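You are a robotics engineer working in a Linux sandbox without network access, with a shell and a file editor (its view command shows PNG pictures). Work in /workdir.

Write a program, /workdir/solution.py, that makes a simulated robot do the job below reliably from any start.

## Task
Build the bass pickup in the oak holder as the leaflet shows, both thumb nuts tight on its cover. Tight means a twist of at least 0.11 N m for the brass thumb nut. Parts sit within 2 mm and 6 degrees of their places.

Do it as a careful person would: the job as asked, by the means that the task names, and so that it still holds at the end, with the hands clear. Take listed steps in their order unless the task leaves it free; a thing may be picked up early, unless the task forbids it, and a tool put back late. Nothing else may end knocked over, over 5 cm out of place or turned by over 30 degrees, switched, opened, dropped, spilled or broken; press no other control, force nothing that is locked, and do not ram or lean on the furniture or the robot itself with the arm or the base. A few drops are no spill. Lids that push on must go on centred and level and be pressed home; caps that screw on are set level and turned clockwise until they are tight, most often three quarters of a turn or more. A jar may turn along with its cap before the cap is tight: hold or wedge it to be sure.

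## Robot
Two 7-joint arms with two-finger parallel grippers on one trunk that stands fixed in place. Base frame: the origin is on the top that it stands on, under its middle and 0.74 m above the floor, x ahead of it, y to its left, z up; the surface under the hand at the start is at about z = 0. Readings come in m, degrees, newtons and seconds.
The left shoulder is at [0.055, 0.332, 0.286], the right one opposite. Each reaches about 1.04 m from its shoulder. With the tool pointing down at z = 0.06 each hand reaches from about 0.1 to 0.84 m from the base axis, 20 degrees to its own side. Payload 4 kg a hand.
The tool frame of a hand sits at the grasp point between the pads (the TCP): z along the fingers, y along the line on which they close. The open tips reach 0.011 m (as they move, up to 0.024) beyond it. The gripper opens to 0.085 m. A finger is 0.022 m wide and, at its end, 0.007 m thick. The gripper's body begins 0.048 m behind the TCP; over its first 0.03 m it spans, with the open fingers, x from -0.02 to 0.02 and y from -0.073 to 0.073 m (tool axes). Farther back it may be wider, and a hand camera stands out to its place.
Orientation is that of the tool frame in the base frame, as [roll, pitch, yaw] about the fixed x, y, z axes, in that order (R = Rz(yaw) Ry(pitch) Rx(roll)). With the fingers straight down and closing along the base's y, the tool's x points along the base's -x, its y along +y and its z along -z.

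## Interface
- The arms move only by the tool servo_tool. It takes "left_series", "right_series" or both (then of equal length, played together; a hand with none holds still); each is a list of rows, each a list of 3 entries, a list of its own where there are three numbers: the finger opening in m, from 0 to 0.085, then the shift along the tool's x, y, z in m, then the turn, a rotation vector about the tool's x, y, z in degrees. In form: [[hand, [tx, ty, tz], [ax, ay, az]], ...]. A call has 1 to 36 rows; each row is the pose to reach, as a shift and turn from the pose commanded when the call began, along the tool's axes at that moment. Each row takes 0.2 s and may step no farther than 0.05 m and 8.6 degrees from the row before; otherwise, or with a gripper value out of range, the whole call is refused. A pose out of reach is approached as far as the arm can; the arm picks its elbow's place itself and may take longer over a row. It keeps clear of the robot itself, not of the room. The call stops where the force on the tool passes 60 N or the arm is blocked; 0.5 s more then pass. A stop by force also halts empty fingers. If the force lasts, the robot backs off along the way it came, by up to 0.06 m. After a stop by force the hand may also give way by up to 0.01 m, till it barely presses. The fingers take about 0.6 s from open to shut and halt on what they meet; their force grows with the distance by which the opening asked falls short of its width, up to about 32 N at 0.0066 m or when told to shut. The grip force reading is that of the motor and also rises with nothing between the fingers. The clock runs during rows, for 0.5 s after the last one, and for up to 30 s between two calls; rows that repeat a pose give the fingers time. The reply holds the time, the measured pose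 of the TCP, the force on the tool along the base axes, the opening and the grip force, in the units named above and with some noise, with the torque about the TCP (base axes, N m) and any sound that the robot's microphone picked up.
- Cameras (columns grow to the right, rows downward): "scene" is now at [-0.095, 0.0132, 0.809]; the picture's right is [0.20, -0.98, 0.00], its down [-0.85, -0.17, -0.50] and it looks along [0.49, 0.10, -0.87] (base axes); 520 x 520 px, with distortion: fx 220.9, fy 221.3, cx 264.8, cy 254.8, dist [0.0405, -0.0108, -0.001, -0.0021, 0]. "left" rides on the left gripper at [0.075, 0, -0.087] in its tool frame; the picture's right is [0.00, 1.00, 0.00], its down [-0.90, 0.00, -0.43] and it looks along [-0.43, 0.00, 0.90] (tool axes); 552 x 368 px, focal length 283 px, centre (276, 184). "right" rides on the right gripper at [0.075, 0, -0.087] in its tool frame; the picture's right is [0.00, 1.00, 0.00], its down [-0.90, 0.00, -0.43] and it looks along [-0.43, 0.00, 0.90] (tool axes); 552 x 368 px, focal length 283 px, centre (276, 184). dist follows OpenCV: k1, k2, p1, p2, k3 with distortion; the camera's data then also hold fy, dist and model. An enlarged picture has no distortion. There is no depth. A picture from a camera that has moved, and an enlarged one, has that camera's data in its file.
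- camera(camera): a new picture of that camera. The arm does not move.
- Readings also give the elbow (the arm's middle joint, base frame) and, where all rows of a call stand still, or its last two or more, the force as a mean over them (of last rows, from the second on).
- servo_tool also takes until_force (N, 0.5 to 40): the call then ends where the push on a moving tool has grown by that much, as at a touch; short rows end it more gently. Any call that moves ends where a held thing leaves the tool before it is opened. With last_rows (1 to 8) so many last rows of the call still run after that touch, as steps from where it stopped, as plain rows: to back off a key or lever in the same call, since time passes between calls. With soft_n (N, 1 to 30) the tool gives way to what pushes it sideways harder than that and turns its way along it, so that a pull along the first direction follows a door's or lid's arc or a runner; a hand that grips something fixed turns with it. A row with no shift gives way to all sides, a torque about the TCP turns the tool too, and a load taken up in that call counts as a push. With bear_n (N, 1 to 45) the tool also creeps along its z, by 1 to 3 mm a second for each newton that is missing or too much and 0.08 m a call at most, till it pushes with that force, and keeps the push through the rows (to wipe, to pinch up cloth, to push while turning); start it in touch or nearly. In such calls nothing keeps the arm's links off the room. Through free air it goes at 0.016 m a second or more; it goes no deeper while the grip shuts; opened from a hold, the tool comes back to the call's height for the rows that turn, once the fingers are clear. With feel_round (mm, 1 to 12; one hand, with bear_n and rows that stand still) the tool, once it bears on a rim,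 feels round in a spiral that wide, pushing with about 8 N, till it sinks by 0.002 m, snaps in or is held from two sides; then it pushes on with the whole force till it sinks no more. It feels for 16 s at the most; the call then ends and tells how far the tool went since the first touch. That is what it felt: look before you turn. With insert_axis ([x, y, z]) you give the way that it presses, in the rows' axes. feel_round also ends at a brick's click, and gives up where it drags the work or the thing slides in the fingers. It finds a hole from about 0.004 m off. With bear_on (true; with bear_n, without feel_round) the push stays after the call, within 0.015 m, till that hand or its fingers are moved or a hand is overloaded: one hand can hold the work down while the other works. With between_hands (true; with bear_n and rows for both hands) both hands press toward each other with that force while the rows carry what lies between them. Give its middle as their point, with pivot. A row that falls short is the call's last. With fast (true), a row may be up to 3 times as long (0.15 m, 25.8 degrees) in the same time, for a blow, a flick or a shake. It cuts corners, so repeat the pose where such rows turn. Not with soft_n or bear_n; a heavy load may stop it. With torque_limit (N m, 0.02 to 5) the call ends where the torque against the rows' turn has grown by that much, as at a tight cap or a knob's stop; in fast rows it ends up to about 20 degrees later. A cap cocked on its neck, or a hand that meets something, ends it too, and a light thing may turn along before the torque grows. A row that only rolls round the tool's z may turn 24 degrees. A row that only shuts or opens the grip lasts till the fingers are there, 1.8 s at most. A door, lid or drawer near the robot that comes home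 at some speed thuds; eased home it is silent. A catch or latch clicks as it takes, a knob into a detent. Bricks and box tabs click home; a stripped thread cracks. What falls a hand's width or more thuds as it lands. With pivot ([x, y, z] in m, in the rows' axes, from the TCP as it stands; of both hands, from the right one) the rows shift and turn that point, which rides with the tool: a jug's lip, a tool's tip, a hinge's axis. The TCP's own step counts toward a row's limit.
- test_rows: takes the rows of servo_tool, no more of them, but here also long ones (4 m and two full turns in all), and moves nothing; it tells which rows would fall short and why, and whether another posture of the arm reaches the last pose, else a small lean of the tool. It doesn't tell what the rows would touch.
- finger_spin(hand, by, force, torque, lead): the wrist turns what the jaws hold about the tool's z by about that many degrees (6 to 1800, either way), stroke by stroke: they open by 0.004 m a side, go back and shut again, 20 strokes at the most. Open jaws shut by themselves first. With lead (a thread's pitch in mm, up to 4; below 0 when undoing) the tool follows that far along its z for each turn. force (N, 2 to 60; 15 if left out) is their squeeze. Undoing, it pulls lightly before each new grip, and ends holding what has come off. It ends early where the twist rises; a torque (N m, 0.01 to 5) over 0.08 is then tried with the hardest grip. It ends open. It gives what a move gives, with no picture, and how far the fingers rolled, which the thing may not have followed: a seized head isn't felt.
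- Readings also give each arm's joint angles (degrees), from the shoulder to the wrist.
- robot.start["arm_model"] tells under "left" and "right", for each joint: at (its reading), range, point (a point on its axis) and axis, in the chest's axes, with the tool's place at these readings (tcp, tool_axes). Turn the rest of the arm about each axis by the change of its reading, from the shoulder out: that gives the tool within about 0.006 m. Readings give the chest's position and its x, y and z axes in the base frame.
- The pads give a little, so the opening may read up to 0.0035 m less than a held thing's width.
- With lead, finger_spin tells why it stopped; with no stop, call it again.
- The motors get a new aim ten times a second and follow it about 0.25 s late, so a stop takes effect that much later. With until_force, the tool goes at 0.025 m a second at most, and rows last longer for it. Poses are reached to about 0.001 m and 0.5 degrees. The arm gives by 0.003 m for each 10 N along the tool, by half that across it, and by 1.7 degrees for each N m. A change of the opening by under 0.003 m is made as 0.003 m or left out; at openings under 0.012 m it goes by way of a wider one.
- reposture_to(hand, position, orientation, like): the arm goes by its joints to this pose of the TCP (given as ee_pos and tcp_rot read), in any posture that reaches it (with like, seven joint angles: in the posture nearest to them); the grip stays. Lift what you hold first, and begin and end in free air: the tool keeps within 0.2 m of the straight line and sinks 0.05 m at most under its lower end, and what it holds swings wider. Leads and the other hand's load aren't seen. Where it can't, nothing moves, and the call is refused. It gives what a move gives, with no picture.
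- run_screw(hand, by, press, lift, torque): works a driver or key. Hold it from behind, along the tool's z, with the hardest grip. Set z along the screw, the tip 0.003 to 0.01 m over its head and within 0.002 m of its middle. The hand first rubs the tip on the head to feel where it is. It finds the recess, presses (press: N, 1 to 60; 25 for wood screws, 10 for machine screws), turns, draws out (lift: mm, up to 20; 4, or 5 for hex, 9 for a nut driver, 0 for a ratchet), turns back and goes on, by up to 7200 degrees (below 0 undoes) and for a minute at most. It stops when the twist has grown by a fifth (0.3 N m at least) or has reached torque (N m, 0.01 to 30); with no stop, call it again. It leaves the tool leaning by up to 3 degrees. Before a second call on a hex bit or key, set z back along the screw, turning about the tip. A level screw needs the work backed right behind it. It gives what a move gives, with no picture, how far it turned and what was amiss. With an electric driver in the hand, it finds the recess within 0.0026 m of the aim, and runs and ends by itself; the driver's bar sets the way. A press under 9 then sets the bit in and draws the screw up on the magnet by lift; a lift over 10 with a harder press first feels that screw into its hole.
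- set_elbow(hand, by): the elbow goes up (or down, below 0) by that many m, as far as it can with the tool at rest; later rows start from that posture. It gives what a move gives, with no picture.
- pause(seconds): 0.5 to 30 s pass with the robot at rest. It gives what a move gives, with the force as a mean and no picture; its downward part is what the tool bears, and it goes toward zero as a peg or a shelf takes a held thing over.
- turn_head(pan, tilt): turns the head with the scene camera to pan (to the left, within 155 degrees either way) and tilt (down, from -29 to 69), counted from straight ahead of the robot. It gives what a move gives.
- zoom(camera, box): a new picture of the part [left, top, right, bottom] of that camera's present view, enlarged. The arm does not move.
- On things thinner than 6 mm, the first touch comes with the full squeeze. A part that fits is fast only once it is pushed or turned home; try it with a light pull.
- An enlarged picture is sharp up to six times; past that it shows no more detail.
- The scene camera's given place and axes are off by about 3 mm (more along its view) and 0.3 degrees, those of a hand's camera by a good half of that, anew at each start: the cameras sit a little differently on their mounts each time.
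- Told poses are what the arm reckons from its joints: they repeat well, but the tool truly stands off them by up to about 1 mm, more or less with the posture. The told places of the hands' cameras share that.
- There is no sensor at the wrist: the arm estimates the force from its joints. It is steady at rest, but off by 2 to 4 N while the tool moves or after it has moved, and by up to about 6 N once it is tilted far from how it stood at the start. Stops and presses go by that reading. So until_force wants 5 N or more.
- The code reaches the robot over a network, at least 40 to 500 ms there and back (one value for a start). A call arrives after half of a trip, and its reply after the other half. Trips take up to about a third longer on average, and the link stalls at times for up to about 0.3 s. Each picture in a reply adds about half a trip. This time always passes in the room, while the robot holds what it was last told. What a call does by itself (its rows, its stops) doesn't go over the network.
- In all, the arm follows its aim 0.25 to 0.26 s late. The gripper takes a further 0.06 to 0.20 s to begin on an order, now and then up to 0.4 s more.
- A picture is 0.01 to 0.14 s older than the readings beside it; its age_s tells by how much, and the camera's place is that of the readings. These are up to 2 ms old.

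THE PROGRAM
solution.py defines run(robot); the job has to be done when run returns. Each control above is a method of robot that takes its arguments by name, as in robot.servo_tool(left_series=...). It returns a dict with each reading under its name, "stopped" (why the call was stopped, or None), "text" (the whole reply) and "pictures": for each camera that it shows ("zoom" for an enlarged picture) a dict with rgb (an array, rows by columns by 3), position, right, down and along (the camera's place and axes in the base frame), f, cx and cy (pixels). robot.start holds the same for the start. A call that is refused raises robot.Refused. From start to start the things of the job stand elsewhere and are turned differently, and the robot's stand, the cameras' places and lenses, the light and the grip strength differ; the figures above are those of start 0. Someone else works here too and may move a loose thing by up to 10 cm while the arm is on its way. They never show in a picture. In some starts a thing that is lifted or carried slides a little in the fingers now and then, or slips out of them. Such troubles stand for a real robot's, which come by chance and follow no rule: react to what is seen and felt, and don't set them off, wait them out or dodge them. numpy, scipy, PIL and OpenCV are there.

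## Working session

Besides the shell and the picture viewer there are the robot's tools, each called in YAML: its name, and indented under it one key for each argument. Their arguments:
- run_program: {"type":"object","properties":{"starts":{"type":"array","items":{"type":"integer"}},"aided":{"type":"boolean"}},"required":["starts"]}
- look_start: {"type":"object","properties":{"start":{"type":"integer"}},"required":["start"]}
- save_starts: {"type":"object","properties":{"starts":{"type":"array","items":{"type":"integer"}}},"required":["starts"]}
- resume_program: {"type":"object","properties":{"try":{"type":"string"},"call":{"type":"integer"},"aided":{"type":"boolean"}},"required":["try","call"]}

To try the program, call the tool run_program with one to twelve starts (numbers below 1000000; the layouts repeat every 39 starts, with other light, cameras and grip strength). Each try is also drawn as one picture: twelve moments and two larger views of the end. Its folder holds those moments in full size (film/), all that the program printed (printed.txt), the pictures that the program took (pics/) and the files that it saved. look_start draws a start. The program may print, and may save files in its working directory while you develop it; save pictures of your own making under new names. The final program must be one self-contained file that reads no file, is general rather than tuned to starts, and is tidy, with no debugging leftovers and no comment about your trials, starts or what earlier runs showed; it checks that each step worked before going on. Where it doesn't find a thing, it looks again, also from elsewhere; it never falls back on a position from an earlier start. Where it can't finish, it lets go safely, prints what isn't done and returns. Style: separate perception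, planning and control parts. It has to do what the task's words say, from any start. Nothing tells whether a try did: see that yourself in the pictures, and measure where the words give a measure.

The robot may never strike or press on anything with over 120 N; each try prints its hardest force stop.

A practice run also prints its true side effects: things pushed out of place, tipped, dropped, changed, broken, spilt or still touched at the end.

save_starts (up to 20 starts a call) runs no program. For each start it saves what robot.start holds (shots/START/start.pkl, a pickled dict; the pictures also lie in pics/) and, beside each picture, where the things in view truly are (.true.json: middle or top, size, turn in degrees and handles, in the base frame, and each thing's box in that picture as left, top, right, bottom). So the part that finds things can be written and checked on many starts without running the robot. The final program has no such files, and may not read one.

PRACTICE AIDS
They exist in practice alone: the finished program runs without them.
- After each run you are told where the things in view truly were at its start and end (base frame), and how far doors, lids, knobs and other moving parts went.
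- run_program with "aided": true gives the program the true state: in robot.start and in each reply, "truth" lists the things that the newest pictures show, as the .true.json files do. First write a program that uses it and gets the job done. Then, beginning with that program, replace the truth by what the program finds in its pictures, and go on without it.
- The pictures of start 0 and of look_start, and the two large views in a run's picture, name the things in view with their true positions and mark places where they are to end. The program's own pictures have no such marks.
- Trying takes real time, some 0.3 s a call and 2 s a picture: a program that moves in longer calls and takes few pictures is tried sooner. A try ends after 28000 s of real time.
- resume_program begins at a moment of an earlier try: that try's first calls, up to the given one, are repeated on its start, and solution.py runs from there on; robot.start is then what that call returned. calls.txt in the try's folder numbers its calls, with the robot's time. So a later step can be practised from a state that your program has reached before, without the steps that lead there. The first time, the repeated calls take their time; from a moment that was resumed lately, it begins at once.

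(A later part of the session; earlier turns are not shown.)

```bash
cd /workdir; cat src/31_finding.py
```

```text
# ======================================================================================
# Perception: finding things, and keeping track of the bench
# ======================================================================================

# Least and greatest brightness, warmth (red over blue) and redness (red over green), against the bench.
TINTS = {HOLDER: ((-1.2, 0.35, 0.14), (0.3, 0.9, 0.36)),
         PLATE: ((-1.7, 0.25, 0.2), (0.3, 1.2, 0.8)),
         COVER: ((-3.0, -0.2, -0.1), (-0.3, 0.1, 0.08)),
         COIL: ((-0.6, 0.1, -0.02), (0.9, 0.42, 0.14)),
         MAGNET: ((-1.5, -0.3, -0.1), (0.1, -0.03, 0.04)),
         NUT: ((-1.2, 0.72, 0.08), (0.8, 1.8, 0.33)),
         POLE: ((-0.75, -0.25, -0.12), (2.5, 0.25, 0.12))}
SURE = 0.42  # the support from which a thing counts as seen
PLAIN = 0.6  # the support from which no other explanation is sought


def attitudes(shape):
    """The ways in which a thing rests on a level surface, the usual one first."""
    on_side = shift(z=shape.width / 2) @ (turn(y=90) if shape.round else turn(x=90)) @ shift(z=-shape.height / 2)
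    on_head = shift(z=shape.height) @ turn(y=180)
    return [np.eye(4), on_side, on_head][:1 if shape in (HOLDER, PLATE) else 3 if shape is NUT else 2]


def tinted(view, shape):
    return cv2.inRange(view.tints, *TINTS[shape]) // 255


def coloured(view, shape, points):
    """Whether the picture has the shape's colour at half of these points."""
    return sample(tinted(view, shape).astype('f4'), view.project(points)[None]).mean() >= 0.5


def top_spots(thing):
    """Points on the top of a thing."""
    shape = thing.shape
    return apply(thing.pose, grid(SIDES, SIDES, [1]) * [0.22 * shape.length, 0.22 * shape.width, shape.height])


def settle(view, thing, reach, turning=0.0, blockers=()):
    """Measures a thing whose place is known to within a reach and a turn."""
    seen = [gleam(view, thing, reach, about(turning, 3))] if thing.shape is POLE and thing.lean > 45 else []
    if not seen or thing.bottom > 1:
        step = max(0.8, reach / 8)
        poses = [thing.tipped(z=angle) for angle in about(turning, np.degrees(3 * step / max(thing.shape.length, 20)))]
        pose = scan(view, thing.shape, poses, grid(about(reach, step), about(reach, step)), step, blockers)
        upright = abs(pose[2, :3]) > 0.7
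        spread = np.r_[np.where(upright, 0.2, 5), 5 * upright]
        seen.append(fit(view, thing.shape, pose, spread.clip(2) if thing.askew else spread, 1.5 * step, blockers))
    return max(seen, key=lambda thing: thing.support)


def unsettle(view, thing):
    """Measures a thing that may lean on others, starting from a level pose that looks roughly alike."""
    across = thing.pose[:3, 2 if thing.on_edge else 1]
    along = np.cross(across, (0, 0, 1))
    pitches, rolls = (about(36, 12), about(36, 12)) if thing.shape.round else (about(30, 6), about(30, 15))
    poses = [thing.tipped(*pitch * across + roll * along) for pitch in pitches for roll in rolls]
    pose = scan(view, thing.shape, poses, grid(about(6, 1.5), about(6, 1.5)), 1.5)
    depth = 1.5 if thing.shape.round else 6
    for reach in (3, 1.5):
        thing = fit(view, thing.shape, pose, [depth, depth, depth, 8, 6, 4], reach)
        pose = thing.pose
    return thing


def floors(things):
    """The solids on which a part can come to rest: the bench top and the things that are not round."""
    return solids_of(thing for thing in things if not thing.shape.round) + [layer(0)]


def levels(view, pixel, rise, others):
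    """The heights of the surfaces on which a thing whose middle shows near this pixel could rest."""
    solids = [solid for solid in floors(others) if min(solid.half[:2]) > 3]
    tops = np.array([solid.corners()[:, 2].max() for solid in solids])
    places = np.array([view.on_level(pixel, top + rise) for top in tops])
    borne = distances(places - [0, 0, rise], solids).diagonal() < 3
    tops = np.sort(tops[borne & (distances(places, solids).min(-1) > -3)])
    return tops[np.diff(tops, append=FAR) > 2]


def laid(view, shape, attitude, level, pixels):
    """The shape in an attitude and at a level, moved and turned to where it best suits a patch of pixels."""
    start = Thing(shape, attitude)
    step = np.clip(shape.length / 25, 1.0, 4.0)
    spin = 6 if not shape.round else 12 if start.lean else 180
    angles = range(0, 360 if shape in (COVER, NUT) and start.lean else 180, spin)
    places = view.on_level(pixels, level + start.middle[2])
    places = np.unique((places / step).round(), axis=0) * step * [1, 1, 0]
    poses = [shift(*places.mean(0)[:2], level) @ turn(z=angle) @ attitude for angle in angles]
    rough = [gleam(view, Thing(shape, poses[0]), 9, angles)] if shape is POLE and start.lean else []
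    if not rough or level > 1:
        rough.append(Thing(shape, scan(view, shape, poses, places - places.mean(0), step)))
    seen = [settle(view, thing, step * (1.5 if shape.round else 2), spin % 180 / 2) for thing in rough]
    return max(seen, key=lambda thing: thing.support)


def separation(thing, others):
    """The least distance between a thing and others; it is below zero where they cut into each other."""
    if not others:
        return FAR
    shape, solids = thing.shape, solids_of(others)
    core = min(shape.width, shape.height) / 2 if shape.round else 0
    least = min(distances(thing.outline(), solids).min(), distances(thing.middle, solids).min() - core)
    if shape is COVER:  # it is hollow
        return least
    return min(least, distances(np.vstack([other.outline() for other in others]), thing.solids).min())


def possible(thing, others):
    """Whether a thing rests on something, and cuts into nothing that is as large, and so as sure, as itself."""
    larger = [other for other in others if other.shape.length >= thing.shape.length]
    if thing.shape.round and not thing.askew:
        borne = distances([*thing.middle[:2], thing.bottom - 1], floors(others)).min() < 1.5
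    else:
        borne = thing.bottom < (3 if thing.shape.round else 10) or separation(thing, others) < 4
    return borne and min(separation(thing, larger), thing.bottom) > (-6 if thing.askew else -3)


def credit(view, thing, others):
    """The support of a thing, less for an unlikely way of resting; none for a wrong colour or an impossible place."""
    shape = thing.shape
    if shape.round:
        spots = [thing.middle + 0.3 * shape.width * grid(SIDES, SIDES, SIDES)]
        spots += [top_spots(thing)] if thing.lean < 3 else []
        if not all(coloured(view, shape, points) for points in spots):
            return 0.0
    if not possible(thing, others):
        return 0.0
    propped = thing.askew or thing.bottom > 2
    return thing.support - 0.06 * (thing.lean > 3 or thing.upside_down) - propped * (0.05 if separation(thing, others) < 3 else 0.3)


def explain(view, shape, pixels, others, thorough):
    """The most credible thing of a shape at a patch of pixels, and its credit."""
    def best(things):
        return max([(thing, credit(view, thing, others)) for thing in things], key=lambda pair: pair[1], default=(None, 0))

    def heights(attitude):
        return levels(view, pixels.mean(0), Thing(shape, attitude).middle[2], others)

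    if shape.round:
        plain = [laid(view, shape, attitude, level, pixels) for attitude in attitudes(shape) for level in heights(attitude)]
    else:
        plain = [laid(view, shape, np.eye(4), 0, pixels)]
    if not thorough or best(plain)[1] > PLAIN:
        return best(plain)
    if shape.round:
        starts = [thing for thing in plain if thing.bottom > 10 and thing.support > 0.28]
        starts = sorted(starts, key=lambda thing: -thing.support)[:3]
    else:
        plain += [laid(view, shape, attitude, level, pixels) for attitude in attitudes(shape)[1:] for level in heights(attitude)]
        starts = [laid(view, shape, np.eye(4), level, pixels) for level in (8, 20, 32, 44)] + plain[1:]
    return best(plain + [unsettle(view, thing) for thing in starts])


def patches(view, shape, free):
    """Patches of pixels that have the colour and roughly the size of the shape, the plainest first."""
    scale = view.bench_scale()
    alike = tinted(view, shape) * view.usable
    for _ in range(KIT.get(shape, 1) + 8):
        likeness = blurred(alike * free, 0.22 * min(shape.width, 30) * scale)
        if likeness.max() < 0.5:
            return
        labels, _ = ndimage.label(likeness > 0.3)
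        patch = labels == labels.flat[likeness.argmax()]
        before = free.sum()
        if 0.25 < patch.sum() / scale ** 2 / (shape.length * shape.width) < 15:
            yield np.argwhere(patch)[:, ::-1] + 0.5
        if free.sum() == before:
            alike[patch] = 0


def blobs(view, shape, free):
    """Discs of pixels round small spots that are lighter or darker than all round them, the plainest first.
    A steel part mirrors the bench; it shows only by its top, its gleam or its shadow."""
    scale = view.bench_scale()
    smooth = blurred(view.tints[..., 0], 3.2 * scale)
    xx, yy, xy = (cv2.Sobel(smooth, -1, *orders) for orders in ((2, 0), (0, 2), (1, 1)))
    marked = (abs(xx + yy) - np.hypot(xx - yy, 2 * xy)) * (3.2 * scale) ** 2 / 8
    peaks = (marked == ndimage.maximum_filter(marked, int(10 * scale))) & (marked > 0.008) & (tinted(view, shape) > 0)
    unexplained = blurred(norm(view.field) * view.usable, 4 * scale)
    disc = grid(about(9 * scale, 0.7 * scale), about(9 * scale, 0.7 * scale))[:, :2]
    disc = disc[norm(disc) < 9 * scale]
    for row, column in sorted(np.argwhere(peaks & (unexplained > 0.02)), key=lambda at: -marked[at[0], at[1]])[:60]:
        if free[row, column]:
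            yield disc + (column + 0.5, row + 0.5)


def counterpart(view, thing, others):
    """The one of some others, if any, that is the same thing: it has the same place, or shows at the same spot."""
    def distance(other):
        aside = norm(view.project(other.middle) - view.project(thing.middle)) / view.scale(thing.middle)
        return min(norm(other.middle - thing.middle), 1.5 * aside)

    return min((other for other in others if distance(other) < max(8.5, 0.6 * thing.shape.width)), key=distance, default=None)


def find(view, shape, within, known=(), thorough=False):
    """Things of one shape besides the known ones: likely parts of the picture are tried against its edges.
    A thorough search also allows for things that lean on others."""
    free = view.beside(solids_of(thing for thing in known if thing.shape is shape))
    found = []
    for pixels in (blobs if shape is POLE else patches)(view, shape, free):
        if within(view.on_level(pixels, shape.height / 2)).mean() > 0.5:
            thing, worth = explain(view, shape, pixels, [*known, *found], thorough)
            if worth > SURE and within(thing.middle[None])[0] and not counterpart(view, thing, found):
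                found.append(thing)
                view.mask_edges(thing)
                free &= view.beside(thing.solids)
    return found


def locate(view, thing):
    """Moves a fixed thing from its place in the drawing to where it shows; tells whether it does."""
    seen = settle(view, thing, thing.shape.length / 6, 6)
    if seen.support > 0.25:
        thing.pose, thing.support = seen.pose, seen.support
    return seen.support > 0.25


def locate_camera(view, gap):
    """The true place of a hand's camera in the tool frame, from a view of its fingers in that frame."""
    pads = Shape('rubber', finger_pads(gap, 1.5))
    pose = scan(view, pads, [np.eye(4)], grid(about(6, 0.75), about(6, 0.75), about(7.5, 0.75)), 0.75)
    seen = fit(view, pads, pose, [3, 3, 3, 0.03, 0.03, 0.1], 0.8)
    return inverse(seen.pose) @ view.pose, seen.support


def measure_held(view, tool, held):
    """The held thing in the tool frame, measured afresh; it may have slid or tipped between the pads."""
    spread = [3, 0.5, 0.7, 0.4, 2, 0.4]
    seen = fit(view, held.shape, tool @ held.pose, spread, 1.5)
    if seen.support < SURE:
        poses = [held.moved(tool).tipped(*angle * tool[:3, 1]) for angle in about(32, 4)]
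        slides = grid(about(9, 0.75), zs=about(4, 2)) @ tool[:3, :3].T
        slid = fit(view, held.shape, scan(view, held.shape, poses, slides, 0.75), [3, 0.5, 2, 0.4, 3, 0.4], 1.5)
        seen = slid if slid.support > seen.support + 0.08 else seen
    return seen.moved(inverse(tool))


class Bench:
    """What is known of the work place, of the loose parts and of the pickup so far."""

    def __init__(self, holder):
        self.anchor = levelled(holder.pose) @ turn(z=180 * (heading(holder.pose) < 0))  # it is screwed down here
        self.frame = self.anchor  # where it seems to be from the hand's present place
        self.seats = leaflet_steps()
        self.pole_block = Thing(POLE_BLOCK, self.axes @ POLE_BLOCK_PLACE)
        self.leaflet = Thing(LEAFLET, self.axes @ LEAFLET_PLACE)
        self.loose = []
        self.failures = []  # the places at which a part could not be taken
        self.cells = apply(self.axes, grid(np.arange(-320, 300, 20), np.arange(-360, 360, 20), [8]))
        self.doubt = self.within(self.cells) * 1.0  # how likely each cell is to hold a part that is not known

    @property
    def axes(self):
        """The frame of the work place: at the holder, x away from the robot and y to its left."""
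        return self.anchor @ turn(z=-90)

    @property
    def built(self):
        return [Thing(seat.shape, self.frame @ seat.pose) for seat in self.seats if seat.pose is not None]

    @property
    def things(self):
        return self.built + [self.pole_block] + self.loose

    @property
    def fixtures(self):
        """The tall things that the arms must keep away from."""
        around = [solid.moved(self.axes) for solid in WALLS + NEXT_PLACE]
        return around + [LEAFLET_STAND.moved(self.leaflet.pose)] + HEAD_POST + ROOM

    @property
    def strays(self):
        """The loose parts that lie on or over the holder."""
        over = block((-86, 86), (-34, 34), (15, FAR)).moved(self.frame)
        return [thing for thing in self.loose if distances(thing.outline(), [over]).min() < 0 and self.troubles(thing) < 6]

    def troubles(self, thing):
        return sum(norm(place - thing.middle) < 12 for place in self.failures)

    def target(self, seat):
        return self.frame @ seat.host.pose @ seat.place

    def within(self, points):
        """Which points lie over the part of the bench where parts can be."""
        points = points * [1, 1, 0] + [0, 0, 3]
        inside = (distances(points, [WORK_AREA.moved(self.axes)])[:, 0] < 0) & (points[:, 0] > -40)
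        return inside & (distances(points, self.fixtures).min(1) > -8) & (distances(points, ARM_FEET).min(1) > 2)

    def follow(self):
        """Anchors the holder where it was last measured, and moves all that the head saw along with it."""
        move = shift(*(self.frame - self.anchor)[:2, 3])
        self.anchor = levelled(self.frame)
        self.cells = apply(move, self.cells)
        for thing in [self.pole_block, self.leaflet] + self.loose:
            thing.pose = move @ thing.pose

    def suspect(self, point):
        """A part has gone from here."""
        self.doubt += 3 * self.within(self.cells) * np.exp(-norm((self.cells - point)[:, :2]) / 70)

    def forget(self, thing):
        """A part could not be taken; it has to be found afresh."""
        self.failures.append(thing.middle)
        if thing in self.loose:
            self.loose.remove(thing)

    def likeliest(self):
        """The place at which a look is most likely to turn up a part that is not known."""
        nearness = np.exp(-(norm(self.cells[:, None] - self.cells) / 80) ** 2)
        best = (nearness @ self.doubt).argmax()
        self.doubt *= 1 - 0.7 * nearness[best]
        return self.cells[best]

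    def observe(self, view):
        """Brings the loose parts up to date with a view."""
        view.usable &= view.beside([LEAFLET_STAND.moved(self.leaflet.pose), POST_STEM] + POST_FOOT)
        self.doubt[view.shows(self.cells)] *= 0.15
        expected = [thing for thing in self.loose if view.shows(thing.corners(3)).all()]
        pickup = joined(self.built, self.frame)
        known, blockers = self.built + [self.pole_block], solids_of(self.strays)
        for thing in (pickup, self.pole_block):
            seen = settle(view, thing, 5, 0, blockers) if view.shows(thing.outline()).any() else thing
            view.mask_edges(seen if seen.support > 0.15 else thing, blockers)
        view.usable &= view.beside([screw.moved(self.frame) for screw in SCREWS])
        for shape, count in KIT.items():
            if sum(thing.shape is shape for thing in known) < count:
                known += self.observe_shape(view, shape, known, expected)

    def observe_shape(self, view, shape, known, expected):
        """Updates the loose parts of one shape, and gives them."""
        before = [thing for thing in self.loose if thing.shape is shape]
        elsewhere = [thing for thing in before if thing not in expected]
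        thorough = len(elsewhere) + sum(thing.shape is shape for thing in known) < KIT[shape]
        later = [thing for thing in self.loose if thing not in known and thing.shape is not shape]
        again = {thing: settle(view, thing, 6, 4 if not shape.round else 15 if thing.lean > 45 else 0)
                 for thing in before if view.shows(thing.outline()).any()}
        fresh, confirmed = find(view, shape, self.within, known + later, thorough), []
        for thing in sorted(before, key=lambda thing: thing.bottom):
            seen, rival = again.get(thing), counterpart(view, thing, fresh)
            if rival:
                fresh.remove(rival)
                if not seen or rival.support > seen.support + (0.12 if abs(rival.lean - thing.lean) > 45 else -0.05):
                    seen = rival
            if seen and seen is not rival:
                view.mask_edges(seen if seen.support > 0.15 else thing)
            if (seen and seen.support > (0.8 * SURE if thing in expected else thing.support)
                    and possible(seen, known) and not counterpart(view, seen, confirmed)):
                thing.pose, thing.support = seen.pose, seen.support
                confirmed.append(thing)
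            elif thing in expected or not possible(thing, known):
                self.loose.remove(thing)
                self.suspect(thing.middle)
        self.loose += fresh
        return [thing for thing in self.loose if thing.shape is shape]

    def register(self, view, blockers=(), reach=4.0):
        """Measures the pickup from where the hand is now, which takes up the arm's own error there."""
        pickup = joined(self.built, self.frame).shape
        rough = settle(view, Thing(pickup, self.anchor), reach, reach / 5, blockers)
        seen = fit(view, pickup, rough.pose, [2, 2, 1, 0.05, 0.05, 0.5], 1.0, blockers, least=0.15)
        if seen.support > 0.3:
            self.frame = seen.pose
        return seen.support > 0.3

    def remeasure(self, view, seat):
        """Measures where a seated part lies within its play."""
        others = solids_of(Thing(other.shape, self.frame @ other.pose)
                           for other in self.seats if other.pose is not None and other is not seat)
        seen = fit(view, seat.shape, self.target(seat), [0.3, 0.3, 0, 0, 0, 0.2], 1.0, others, least=0.3)
        if seen.support > 0.25:
            seat.pose = inverse(self.frame) @ seen.pose

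    def inspect(self, view, seat):
        """The part at a seat, measured with freedom to sit high or askew, and whether it shows where it should."""
        shape, expected, blockers = seat.shape, Thing(seat.shape, self.target(seat)), solids_of(self.built)
        for thing in self.built if shape.round else ():
            view.mask_edges(thing, expected.solids)
        pose = scan(view, shape, [expected.pose], grid(zs=np.arange(-4, seat.entry + 2, 0.5)), 1.0, blockers)
        if shape.round:
            seen = fit(view, shape, pose, [0.3, 0.3, 3, 0.5, 0.5, 0], 1.0, blockers, least=0.4)
            seen.support *= coloured(view, shape, top_spots(seen))
            return seen, seen.support > 0.3 and -3 < seen.middle[2] - expected.middle[2] < 1.6
        seen = fit(view, shape, pose, [1.5, 1.5, 1, 1, 2, 1.5], 2.0, blockers, least=0.4)
        home = fit(view, shape, expected.pose, [0.4, 0.4, 0.3, 0.2, 0.2, 0.3], 0.8, blockers, least=0.4)
        seen = home if home.support > 0.92 * seen.support else seen
        seen.support *= shape is PLATE or not coloured(view, PLATE, top_spots(seen))
        errors = (view.project(seen.corners()) - view.project(expected.corners())) / view.scale(expected.middle)
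        upward = unit(view.project(expected.middle + [0, 0, 1]) - view.project(expected.middle))
        return seen, seen.support > 0.3 and abs(errors @ upward).max() < 1.6 and norm(errors).max() < 3

    def accept(self, view, seat):
        seat.pose = seat.host.pose @ seat.place
        self.remeasure(view, seat)
```

```bash
cd /workdir; cat src/40_kinematics.py src/50_control.py
```

```text
# ======================================================================================
# Planning: kinematics, clearance and routes
# ======================================================================================


class Kinematics:
    """One arm, described standing straight up with all joints at zero."""

    def __init__(self, model, chest):
        self.limits = np.array(model['range'], float)
        self.points = apply(chest, np.multiply(model['point'], 1000))
        self.axes = unit(np.array(model['axis'])) @ chest[:3, :3].T
        tool = shift(*np.multiply(model['tcp'], 1000))
        tool[:3, :3] = Rotation.from_matrix(np.transpose(model['tool_axes'])).as_matrix()
        links = self.links(-np.array(model['at']))
        self.points, self.axes = self.joints(links)
        self.tool = links[-1] @ chest @ tool
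        self.shoulder = np.r_[self.points[0, :2], self.points[1, 2]]

    def links(self, q):
        """How each link is moved from the upright arm, for joint angles (..., 7)."""
        angle = np.radians(q)[..., None, None]
        cross = np.cross(np.eye(3), self.axes[:, None])
        spin = np.eye(3) + np.sin(angle) * cross + (1 - np.cos(angle)) * (cross @ cross)
        links = np.zeros(np.shape(q) + (4, 4))
        links[..., :3, :3] = spin
        links[..., :3, 3] = self.points - (spin @ self.points[..., None])[..., 0]
        links[..., 3, 3] = 1
        for i in range(1, 7):
            links[..., i, :, :] = links[..., i - 1, :, :] @ links[..., i, :, :]
        return links

    def joints(self, links):
        spin = links[..., :3, :3]
        return (spin @ self.points[..., None])[..., 0] + links[..., :3, 3], (spin @ self.axes[..., None])[..., 0]

    def forward(self, q):
        return self.links(q)[..., -1, :, :] @ self.tool

    def slack(self, q):
        """Degrees left to the nearest joint limit or to a stretched elbow."""
        low = self.limits[:, 0] + [0, 0, 0, 15, 0, 0, 0]
        return np.minimum(q - low, self.limits[:, 1] - q).min(-1)

    def converge(self, q, target, rounds=3):
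        """The postures nearest to q (n, 7) with the tool at the target, and which of them got there."""
        for left in range(rounds, -1, -1):
            links = self.links(q)
            tool = links[:, -1] @ self.tool
            twist = Rotation.from_matrix(target[..., :3, :3] @ tool[:, :3, :3].swapaxes(1, 2)).as_rotvec()
            error = np.c_[target[..., :3, 3] - tool[:, :3, 3], 300 * twist]
            if not left:
                return q, norm(error) < 0.5
            points, axes = self.joints(links)
            jacobian = np.concatenate([np.cross(axes, tool[:, None, :3, 3] - points), 300 * axes], 2)
            gram = jacobian.swapaxes(1, 2) @ jacobian + 4 * np.eye(6)
            q = q + np.degrees(jacobian @ np.linalg.solve(gram, error[..., None]))[..., 0]

    def postures(self, target):
        """Postures that reach the target, with the elbow at steps round its circle."""
        upper, fore = np.diff(self.points[[1, 3, 5], 2])
        span = target[:3, 3] - (self.tool[2, 3] - self.points[5, 2]) * target[:3, 2] - self.shoulder
        length = norm(span)
        if not 220 < length < upper + fore - 5:
            return np.zeros((0, 7))
        along = (upper ** 2 - fore ** 2 + length ** 2) / (2 * length)
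        side = unit(np.cross([0, 0, 1], span))
        swivel = np.radians(np.arange(-60, 61, 10))[:, None]
        elbow = along * span / length + np.sqrt(upper ** 2 - along ** 2) * (
            np.cos(swivel) * np.cross(span / length, side) + np.sin(swivel) * side)
        first, second = unit(elbow), unit(span - elbow)
        hinge = unit(np.cross(first, second))
        bend = np.degrees(np.arccos((first * second).sum(1)))

        def frames(axis):
            return np.stack([np.cross(hinge, axis), hinge, axis], 2)

        def both_ways(m):
            angles = np.degrees([np.arctan2(m[:, 1, 2], m[:, 0, 2]), np.arccos(m[:, 2, 2].clip(-1, 1)),
                                 np.arctan2(m[:, 2, 1], -m[:, 2, 0])]).T
            return angles, angles * [1, -1, 1] + [180, 0, 180]

        wrist = frames(second).swapaxes(1, 2) @ target[:3, :3] @ self.tool[:3, :3].T
        q = np.vstack([np.c_[a, bend, b] for a in both_ways(frames(first)) for b in both_ways(wrist)])
        q = wrap(q * np.sign(self.axes.sum(1)))
        q = q[(self.slack(q) > 0) & (abs(q[:, [2, 4]]).max(1) < 110)]  # leaves out twisted shoulders and wrists
        if not len(q):
            return q
        q, reached = self.converge(q, target)
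        return q[reached & (self.slack(q) > JOINT_SLACK)]


DOWN = turn(x=180)
JOINT_SLACK = 3.0
REST = np.array([0.0, -20, 0, 62, 0, 30, 0])
LEVERS = np.array([800, 900, 550, 600, 320, 330, 110]) * np.pi / 180  # sweep of the arm per degree of a joint

# Balls that wrap the arm: joints before it, height above the shoulder, offset outward, radius.
ARM_BALLS = np.array([
    (0, -255, 0, 50), (0, -205, 0, 50), (0, -155, 0, 50), (1, -110, 0, 52), (1, -60, -12, 56), (1, 0, -28, 55),
    (2, 0, 32, 55), (2, 60, 24, 54), (2, 120, 12, 52), (2, 180, 10, 52), (3, 240, 10, 54), (3, 300, 12, 54),
    (3, 360, 24, 54), (3, 421, 32, 55), (4, 421, -24, 55), (4, 480, -14, 52), (4, 540, 0, 44), (4, 590, 0, 42),
    (4, 640, 0, 42), (5, 690, 12, 42), (5, 735, 16, 44), (6, 735, -16, 44), (6, 780, -12, 42), (6, 830, 0, 40)])


class Arm:
    """What the planner knows of an arm: its shape, its posture and what it holds."""

    def __init__(self, name, model, chest):
        self.name = name
        self.kinematics = Kinematics(model, chest)
        self.side = np.sign(self.kinematics.shoulder[1])
        self.q = np.array(model['at'], float)
        self.tool = self.aim = self.kinematics.forward(self.q)
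        self.gap = self.asked_gap = WIDE_OPEN
        self.held = None  # a thing, with its pose in the tool frame
        self.camera = CAMERA_MOUNT

    def grips(self, held):
        """Whether the fingers stand as far apart as they do on this thing; one that leaned may be held by its corners."""
        return held.breadth - 2.5 < self.gap < max(held.breadth, np.ptp(held.outline()[:, 1])) + 2.5

    def balls(self, q, hand):
        """Centres (..., n, 3) and radii of the arm's balls, followed by those of the hand."""
        links = self.kinematics.links(q)
        frames = np.concatenate([np.broadcast_to(np.eye(4), links[..., :1, :, :].shape), links], -3)
        frames = frames[..., ARM_BALLS[:, 0], :3, :]
        upright = self.kinematics.shoulder + np.c_[0 * ARM_BALLS[:, 1], self.side * ARM_BALLS[:, 2], ARM_BALLS[:, 1]]
        arm = (frames[..., :3] @ upright[..., None])[..., 0] + frames[..., 3]
        tool = links[..., -1, :, :] @ self.kinematics.tool
        placed = hand[:, :3] @ tool[..., :3, :3].swapaxes(-1, -2) + tool[..., None, :3, 3]
        return np.concatenate([arm, placed], -2), np.r_[ARM_BALLS[:, 3], hand[:, 3]]


class Space:
    """The room in which one arm, with given balls at its hand, can move while the other stands still.
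    A laden hand has to stay low and point down, so that a part that slips does not fall far."""

    def __init__(self, arm, hand, solids, other, other_q, laden=False):
        self.arm, self.hand, self.solids, self.laden = arm, hand, solids, laden
        self.kinematics = arm.kinematics
        centres, radii = other.balls(other_q, hand_balls(WIDE_OPEN))
        self.other = centres[radii > 12], radii[radii > 12]
        self.moving = np.r_[ARM_BALLS[:, 0] > 1, np.ones(len(hand), bool)]
        self.outer = np.r_[ARM_BALLS[:, 1] > 600, np.ones(len(hand), bool)]
        self.inner = np.r_[ARM_BALLS[:, 1] < 200, np.zeros(len(hand), bool)]

    def clearance(self, q):
        return self.gaps(q).min(1)

    def gaps(self, q):
        """For postures (n, 7): the room beyond the safety margins to each solid, to the arm itself,
        to the other arm and to the edge of the elbow-up postures, which are those that the robot keeps to."""
        centres, radii = self.arm.balls(q, self.hand)
        centres = centres.astype('f4')
        padded = radii * 1.15

        def between(chosen, others, other_radii):
            a = centres[:, chosen]
            squares = (a ** 2).sum(-1)[..., None] + (others ** 2).sum(-1)[..., None, :] - 2 * a @ others.swapaxes(-1, -2)
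            return (np.sqrt(np.maximum(squares, 0)) - padded[chosen, None] - other_radii).min((1, 2))

        room = (distances(centres[:, self.moving], self.solids) - padded[self.moving, None]).min(1)
        own = between(self.outer, centres[:, self.inner], radii[self.inner] + 14)
        other = between(self.moving & (radii > 6), self.other[0].astype('f4'), self.other[1] + 15)
        shoulder, elbow, wrist = (centres[:, np.flatnonzero(ARM_BALLS[:, 1] == z)].mean(1) for z in (0, 421, 735))
        line = unit(wrist - shoulder)
        outward = unit(np.cross(line, np.cross(elbow - shoulder, line)))
        upward = outward[:, 2] / np.hypot(line[:, 0], line[:, 1])
        gaps = np.c_[room, own, other, 400 * (upward - np.cos(np.radians(62))), elbow[:, 0] + 130]
        if self.laden:
            tool = self.kinematics.forward(q)
            gaps = np.c_[gaps, 200 - tool[:, 2, 3], -200 * (tool[:, 2, 2] + 0.5)]
        return gaps

    def descents(self, q, start, end):
        """Follows the straight line from start to end from the postures q, as the servo would.
        Gives the postures at the end and the least clearance and joint slack on the way."""
        steps = int(max(norm(end[:3, 3] - start[:3, 3]) / 30, angle_between(start, end) / 15)) + 1
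        room, slack = self.clearance(q), self.kinematics.slack(q)
        for share in np.arange(1, steps + 1) / steps:
            q, reached = self.kinematics.converge(q, between_poses(start, end, share), 2)
            room = np.where(reached, np.minimum(room, self.clearance(q)), -np.inf)
            slack = np.minimum(slack, self.kinematics.slack(q))
        return q, room, slack

    def free(self, a, b, least):
        shares = np.linspace(0, 1, int(abs(b - a) @ LEVERS / 18) + 2)[:, None]
        return all((self.gaps(a + part * (b - a)) >= least).all() for part in (shares[::6], shares))

    def level_route(self, a, b, least, depth=3):
        """A direct route, propped up by postures at the height of its ends wherever it would sag."""
        if self.free(a, b, least):
            return [b]
        if not depth:
            return None
        start, middle, end = self.kinematics.forward(np.array([a, (a + b) / 2, b]))
        prop = raised(middle, max(0, (start[2, 3] + end[2, 3]) / 2 - middle[2, 3]) + 12)
        (q,), (reached,) = self.kinematics.converge((a + b)[None] / 2, prop, 5)
        if not reached or self.kinematics.slack(q) < JOINT_SLACK or (self.gaps(q[None]) < least).any():
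            return None
        first = self.level_route(a, q, least, depth - 1)
        second = first and self.level_route(q, b, least, depth - 1)
        return second and first + second

    def searched_route(self, a, b, least):
        """A route found by growing random trees from both ends, then shortened."""
        chance = np.random.default_rng(0)
        low, high = self.kinematics.limits.T + np.array([[20], [-8]])
        trees = [([a], [-1]), ([b], [-1])]

        def grow(tree, goal, steps):
            nodes, parents = tree
            at = int(norm((np.array(nodes) - goal) * LEVERS).argmin())
            for _ in range(steps):
                way = goal - nodes[at]
                share = min(1.0, 250 / max(norm(way * LEVERS), 1e-6))
                if not self.free(nodes[at], nodes[at] + share * way, least):
                    break
                nodes.append(nodes[at] + share * way)
                parents.append(at)
                at = len(nodes) - 1
                if share == 1:
                    return at, True
            return at, False

        def branch(tree, at):
            return [] if at < 0 else branch(tree, tree[1][at]) + [tree[0][at]]

        for attempt in range(150 if self.laden else 1500):
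            one, other = trees[attempt % 2], trees[1 - attempt % 2]
            goal = chance.normal(a + chance.random() * (b - a), chance.uniform(15, 70) / (1 + self.laden))
            if self.laden:
                tool = self.kinematics.forward(goal)
                goal = self.kinematics.converge(goal[None], shift(*tool[:2, 3], 150) @ turn(z=heading(tool)) @ DOWN)[0][0]
            tip, _ = grow(one, goal.clip(low, high), 3)
            meeting, met = grow(other, one[0][tip], 30)
            if met:
                path = branch(one, tip) + branch(other, meeting)[-2::-1]
                return self.shortened(path[::-1] if attempt % 2 else path, least, chance)[1:]
        return None

    def shortened(self, path, least, chance):
        for _ in range(60):
            if len(path) < 3:
                break
            i, j = np.sort(chance.choice(len(path) - 1, 2, replace=False))
            a, b = (path[k] + chance.random() * (path[k + 1] - path[k]) for k in (i, j))
            if self.free(a, b, least):
                path = path[:i + 1] + [a, b] + path[j + 1:]
        kept = [0]
        while kept[-1] < len(path) - 1:
            kept.append(next(j for j in range(len(path) - 1, kept[-1], -1)
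                             if j == kept[-1] + 1 or self.free(path[kept[-1]], path[j], least)))
        return [path[i] for i in kept]

    def hops(self, a, b):
        """Splits a move until the tool stays near a straight line, so that the robot takes it as it is."""
        places = self.kinematics.forward(np.linspace(a, b, 13))[:, :3, 3]
        bulge = norm(places - np.linspace(places[0], places[-1], 13)).max()
        if bulge < 130 and places[:, 2].min() > places[[0, -1], 2].min() - 30 and abs(b - a).max() < 170:
            return [b]
        return self.hops(a, (a + b) / 2) + self.hops((a + b) / 2, b)

    def route(self, a, b):
        """Postures that lead from a to b in joint-straight hops, or None."""
        least = np.minimum(0, self.gaps(np.array([a, b])).min(0) - 0.5)
        path = self.level_route(a, b, least) or self.searched_route(a, b, least)
        return path and [q for start, end in zip([a] + path, path) for q in self.hops(start, end)]
# ======================================================================================
# Control: the calls to the robot
# ======================================================================================

TOUCH = 7.0  # newtons at which a guarded move ends


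class Setback(Exception):
    """A step did not work out; the message tells which."""


class Rig:
    def __init__(self, robot):
        self.robot, start = robot, robot.start
        chest = shift(*np.multiply(start['chest position'], 1000))
        chest[:3, :3] = np.transpose(start['chest axes'])
        self.arms = [Arm(name, start['arm_model'][name], chest) for name in ('right', 'left')]
        self.lenses = start['pictures']
        self.read(start)
        for arm in self.arms:
            arm.aim = arm.tool

    def read(self, reply):
        for arm in self.arms:
            arm.q = np.array(reply[f'{arm.name}_joint angles'], float)
            arm.gap = 1000 * reply[f'{arm.name}_finger_gap']
            arm.tool = shift(*np.multiply(reply[f'{arm.name}_ee_pos'], 1000))
            arm.tool[:3, :3] = Rotation.from_euler('xyz', reply[f'{arm.name}_tcp_rot'], degrees=True).as_matrix()

    def call(self, control, **arguments):
        try:
            return getattr(self.robot, control)(**arguments)
        except self.robot.Refused as refusal:
            raise Setback(f'{control} was refused: {refusal}') from None

    def act(self, arm, goal, control, **arguments):
        """Makes a call that moves an arm toward a goal, and keeps track of the pose that it is told to hold."""
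        reply = self.call(control, **arguments)
        self.read(reply)
        arrived = goal is not None and not reply['stopped'] and norm(arm.tool[:3, 3] - goal[:3, 3]) < 4
        arm.aim = goal if arrived else arm.tool
        return reply

    def hop(self, arm, q):
        """Goes to a posture by the joints; if that is refused, the servo takes the tool along the same path."""
        goal = arm.kinematics.forward(q)
        angles = Rotation.from_matrix(goal[:3, :3]).as_euler('xyz', degrees=True)
        try:
            stopped = self.act(arm, goal, 'reposture_to', hand=arm.name, position=(goal[:3, 3] / 1000).tolist(),
                               orientation=angles.tolist(), like=q.tolist())['stopped']
        except Setback:
            path = np.linspace(arm.q, q, int(abs(q - arm.q).max() / 15) + 2)[1:]
            stopped = any(self.move(arm, pose) for pose in arm.kinematics.forward(path))
        if stopped:
            raise Setback(f'the {arm.name} arm was stopped on its way')

    def move(self, arm, goal, stride=15.0, wait=0, **options):
        """Moves the tool along a straight line; tells whether it was stopped on the way."""
        way = inverse(arm.aim) @ goal
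        offset, twist = way[:3, 3], rotation_vector(way)
        count = int(min(36 - wait, max(norm(offset) / stride, norm(twist) / 6) + 1))
        rows = [[arm.asked_gap / 1000, (share * offset / 1000).tolist(), (share * twist).tolist()]
                for share in np.arange(1, count + 1) / count]
        options[f'{arm.name}_series'] = rows + rows[-1:] * wait
        return bool(self.act(arm, goal, 'servo_tool', **options)['stopped'])

    def lower(self, arm, goal, force=TOUCH, stride=4.0):
        """Moves until the goal or a touch; gives the height above the goal at which the tool ends."""
        self.move(arm, goal, stride, until_force=force)
        return arm.tool[2, 3] - goal[2, 3]

    @staticmethod
    def trimmed(arm, goal):
        """The goal, offset by the level distance by which the tool now lags behind its aim."""
        return shift(*(arm.aim - arm.tool)[:2, 3].clip(-1.5, 1.5)) @ goal

    def set_fingers(self, arm, gap):
        arm.asked_gap = float(min(gap, WIDE_OPEN))
        self.move(arm, arm.aim, wait=1)

    def spin(self, arm, angle, torque, pitch):
        """Grips a nut, turns it and lets it go; gives the reason if the turn ended early."""
        reply = self.act(arm, None, 'finger_spin', hand=arm.name, by=angle, force=15, torque=torque,
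                         lead=pitch if angle > 0 else -pitch)
        return reply['stopped'] or ''

    def zoom(self, camera, pose, points):
        """An enlarged picture that takes in the points."""
        lens = self.lenses[camera]
        size = np.array(lens['rgb'].shape[1::-1], float)
        local = apply(inverse(pose), points)
        uv = ([lens['cx'], lens['cy']] + lens['f'] * local[:, :2] / np.maximum(local[:, 2:], 1)).clip(0, size)
        half = size / 2 * np.clip((np.ptp(uv, axis=0) / size).max() + 0.02, 1 / 6, 1)
        centre = ((uv.min(0) + uv.max(0)) / 2).clip(half, size - half)
        return self.call('zoom', camera=camera, box=np.r_[centre - half, centre + half].tolist())['pictures']['zoom']

    def overlook(self, points):
        """A view of the points from the head."""
        picture = self.zoom('scene', camera_pose(self.lenses['scene']), points)
        return self.masked(View(picture, camera_pose(picture)))

    def look(self, arm, points):
        """A view of the points from a hand; the place of its camera also gives that of the tool."""
        picture = self.zoom(arm.name, arm.tool @ arm.camera, points)
        arm.tool = camera_pose(picture) @ inverse(CAMERA_MOUNT)
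        return self.masked(View(picture, arm.tool @ arm.camera))

    def finger_view(self, arm):
        """A view of the hand's own fingers, in the tool frame."""
        points = np.vstack([pad.corners() for pad in finger_pads(arm.gap + 16)])
        return View(self.zoom(arm.name, CAMERA_MOUNT, points), CAMERA_MOUNT)

    def masked(self, view):
        for arm in self.arms:
            hand = hand_balls(arm.gap)
            centres, radii = arm.balls(arm.q, hand)
            centres[-len(hand):] = apply(arm.tool, hand[:, :3])
            view.mask_balls(centres, np.where(radii > 35, 1.2 * radii, radii))
            if norm(arm.tool[:3, 3] - view.eye) < 150:
                view.usable &= view.beside([pad.moved(arm.tool) for pad in finger_pads(arm.gap)])
        return view
```

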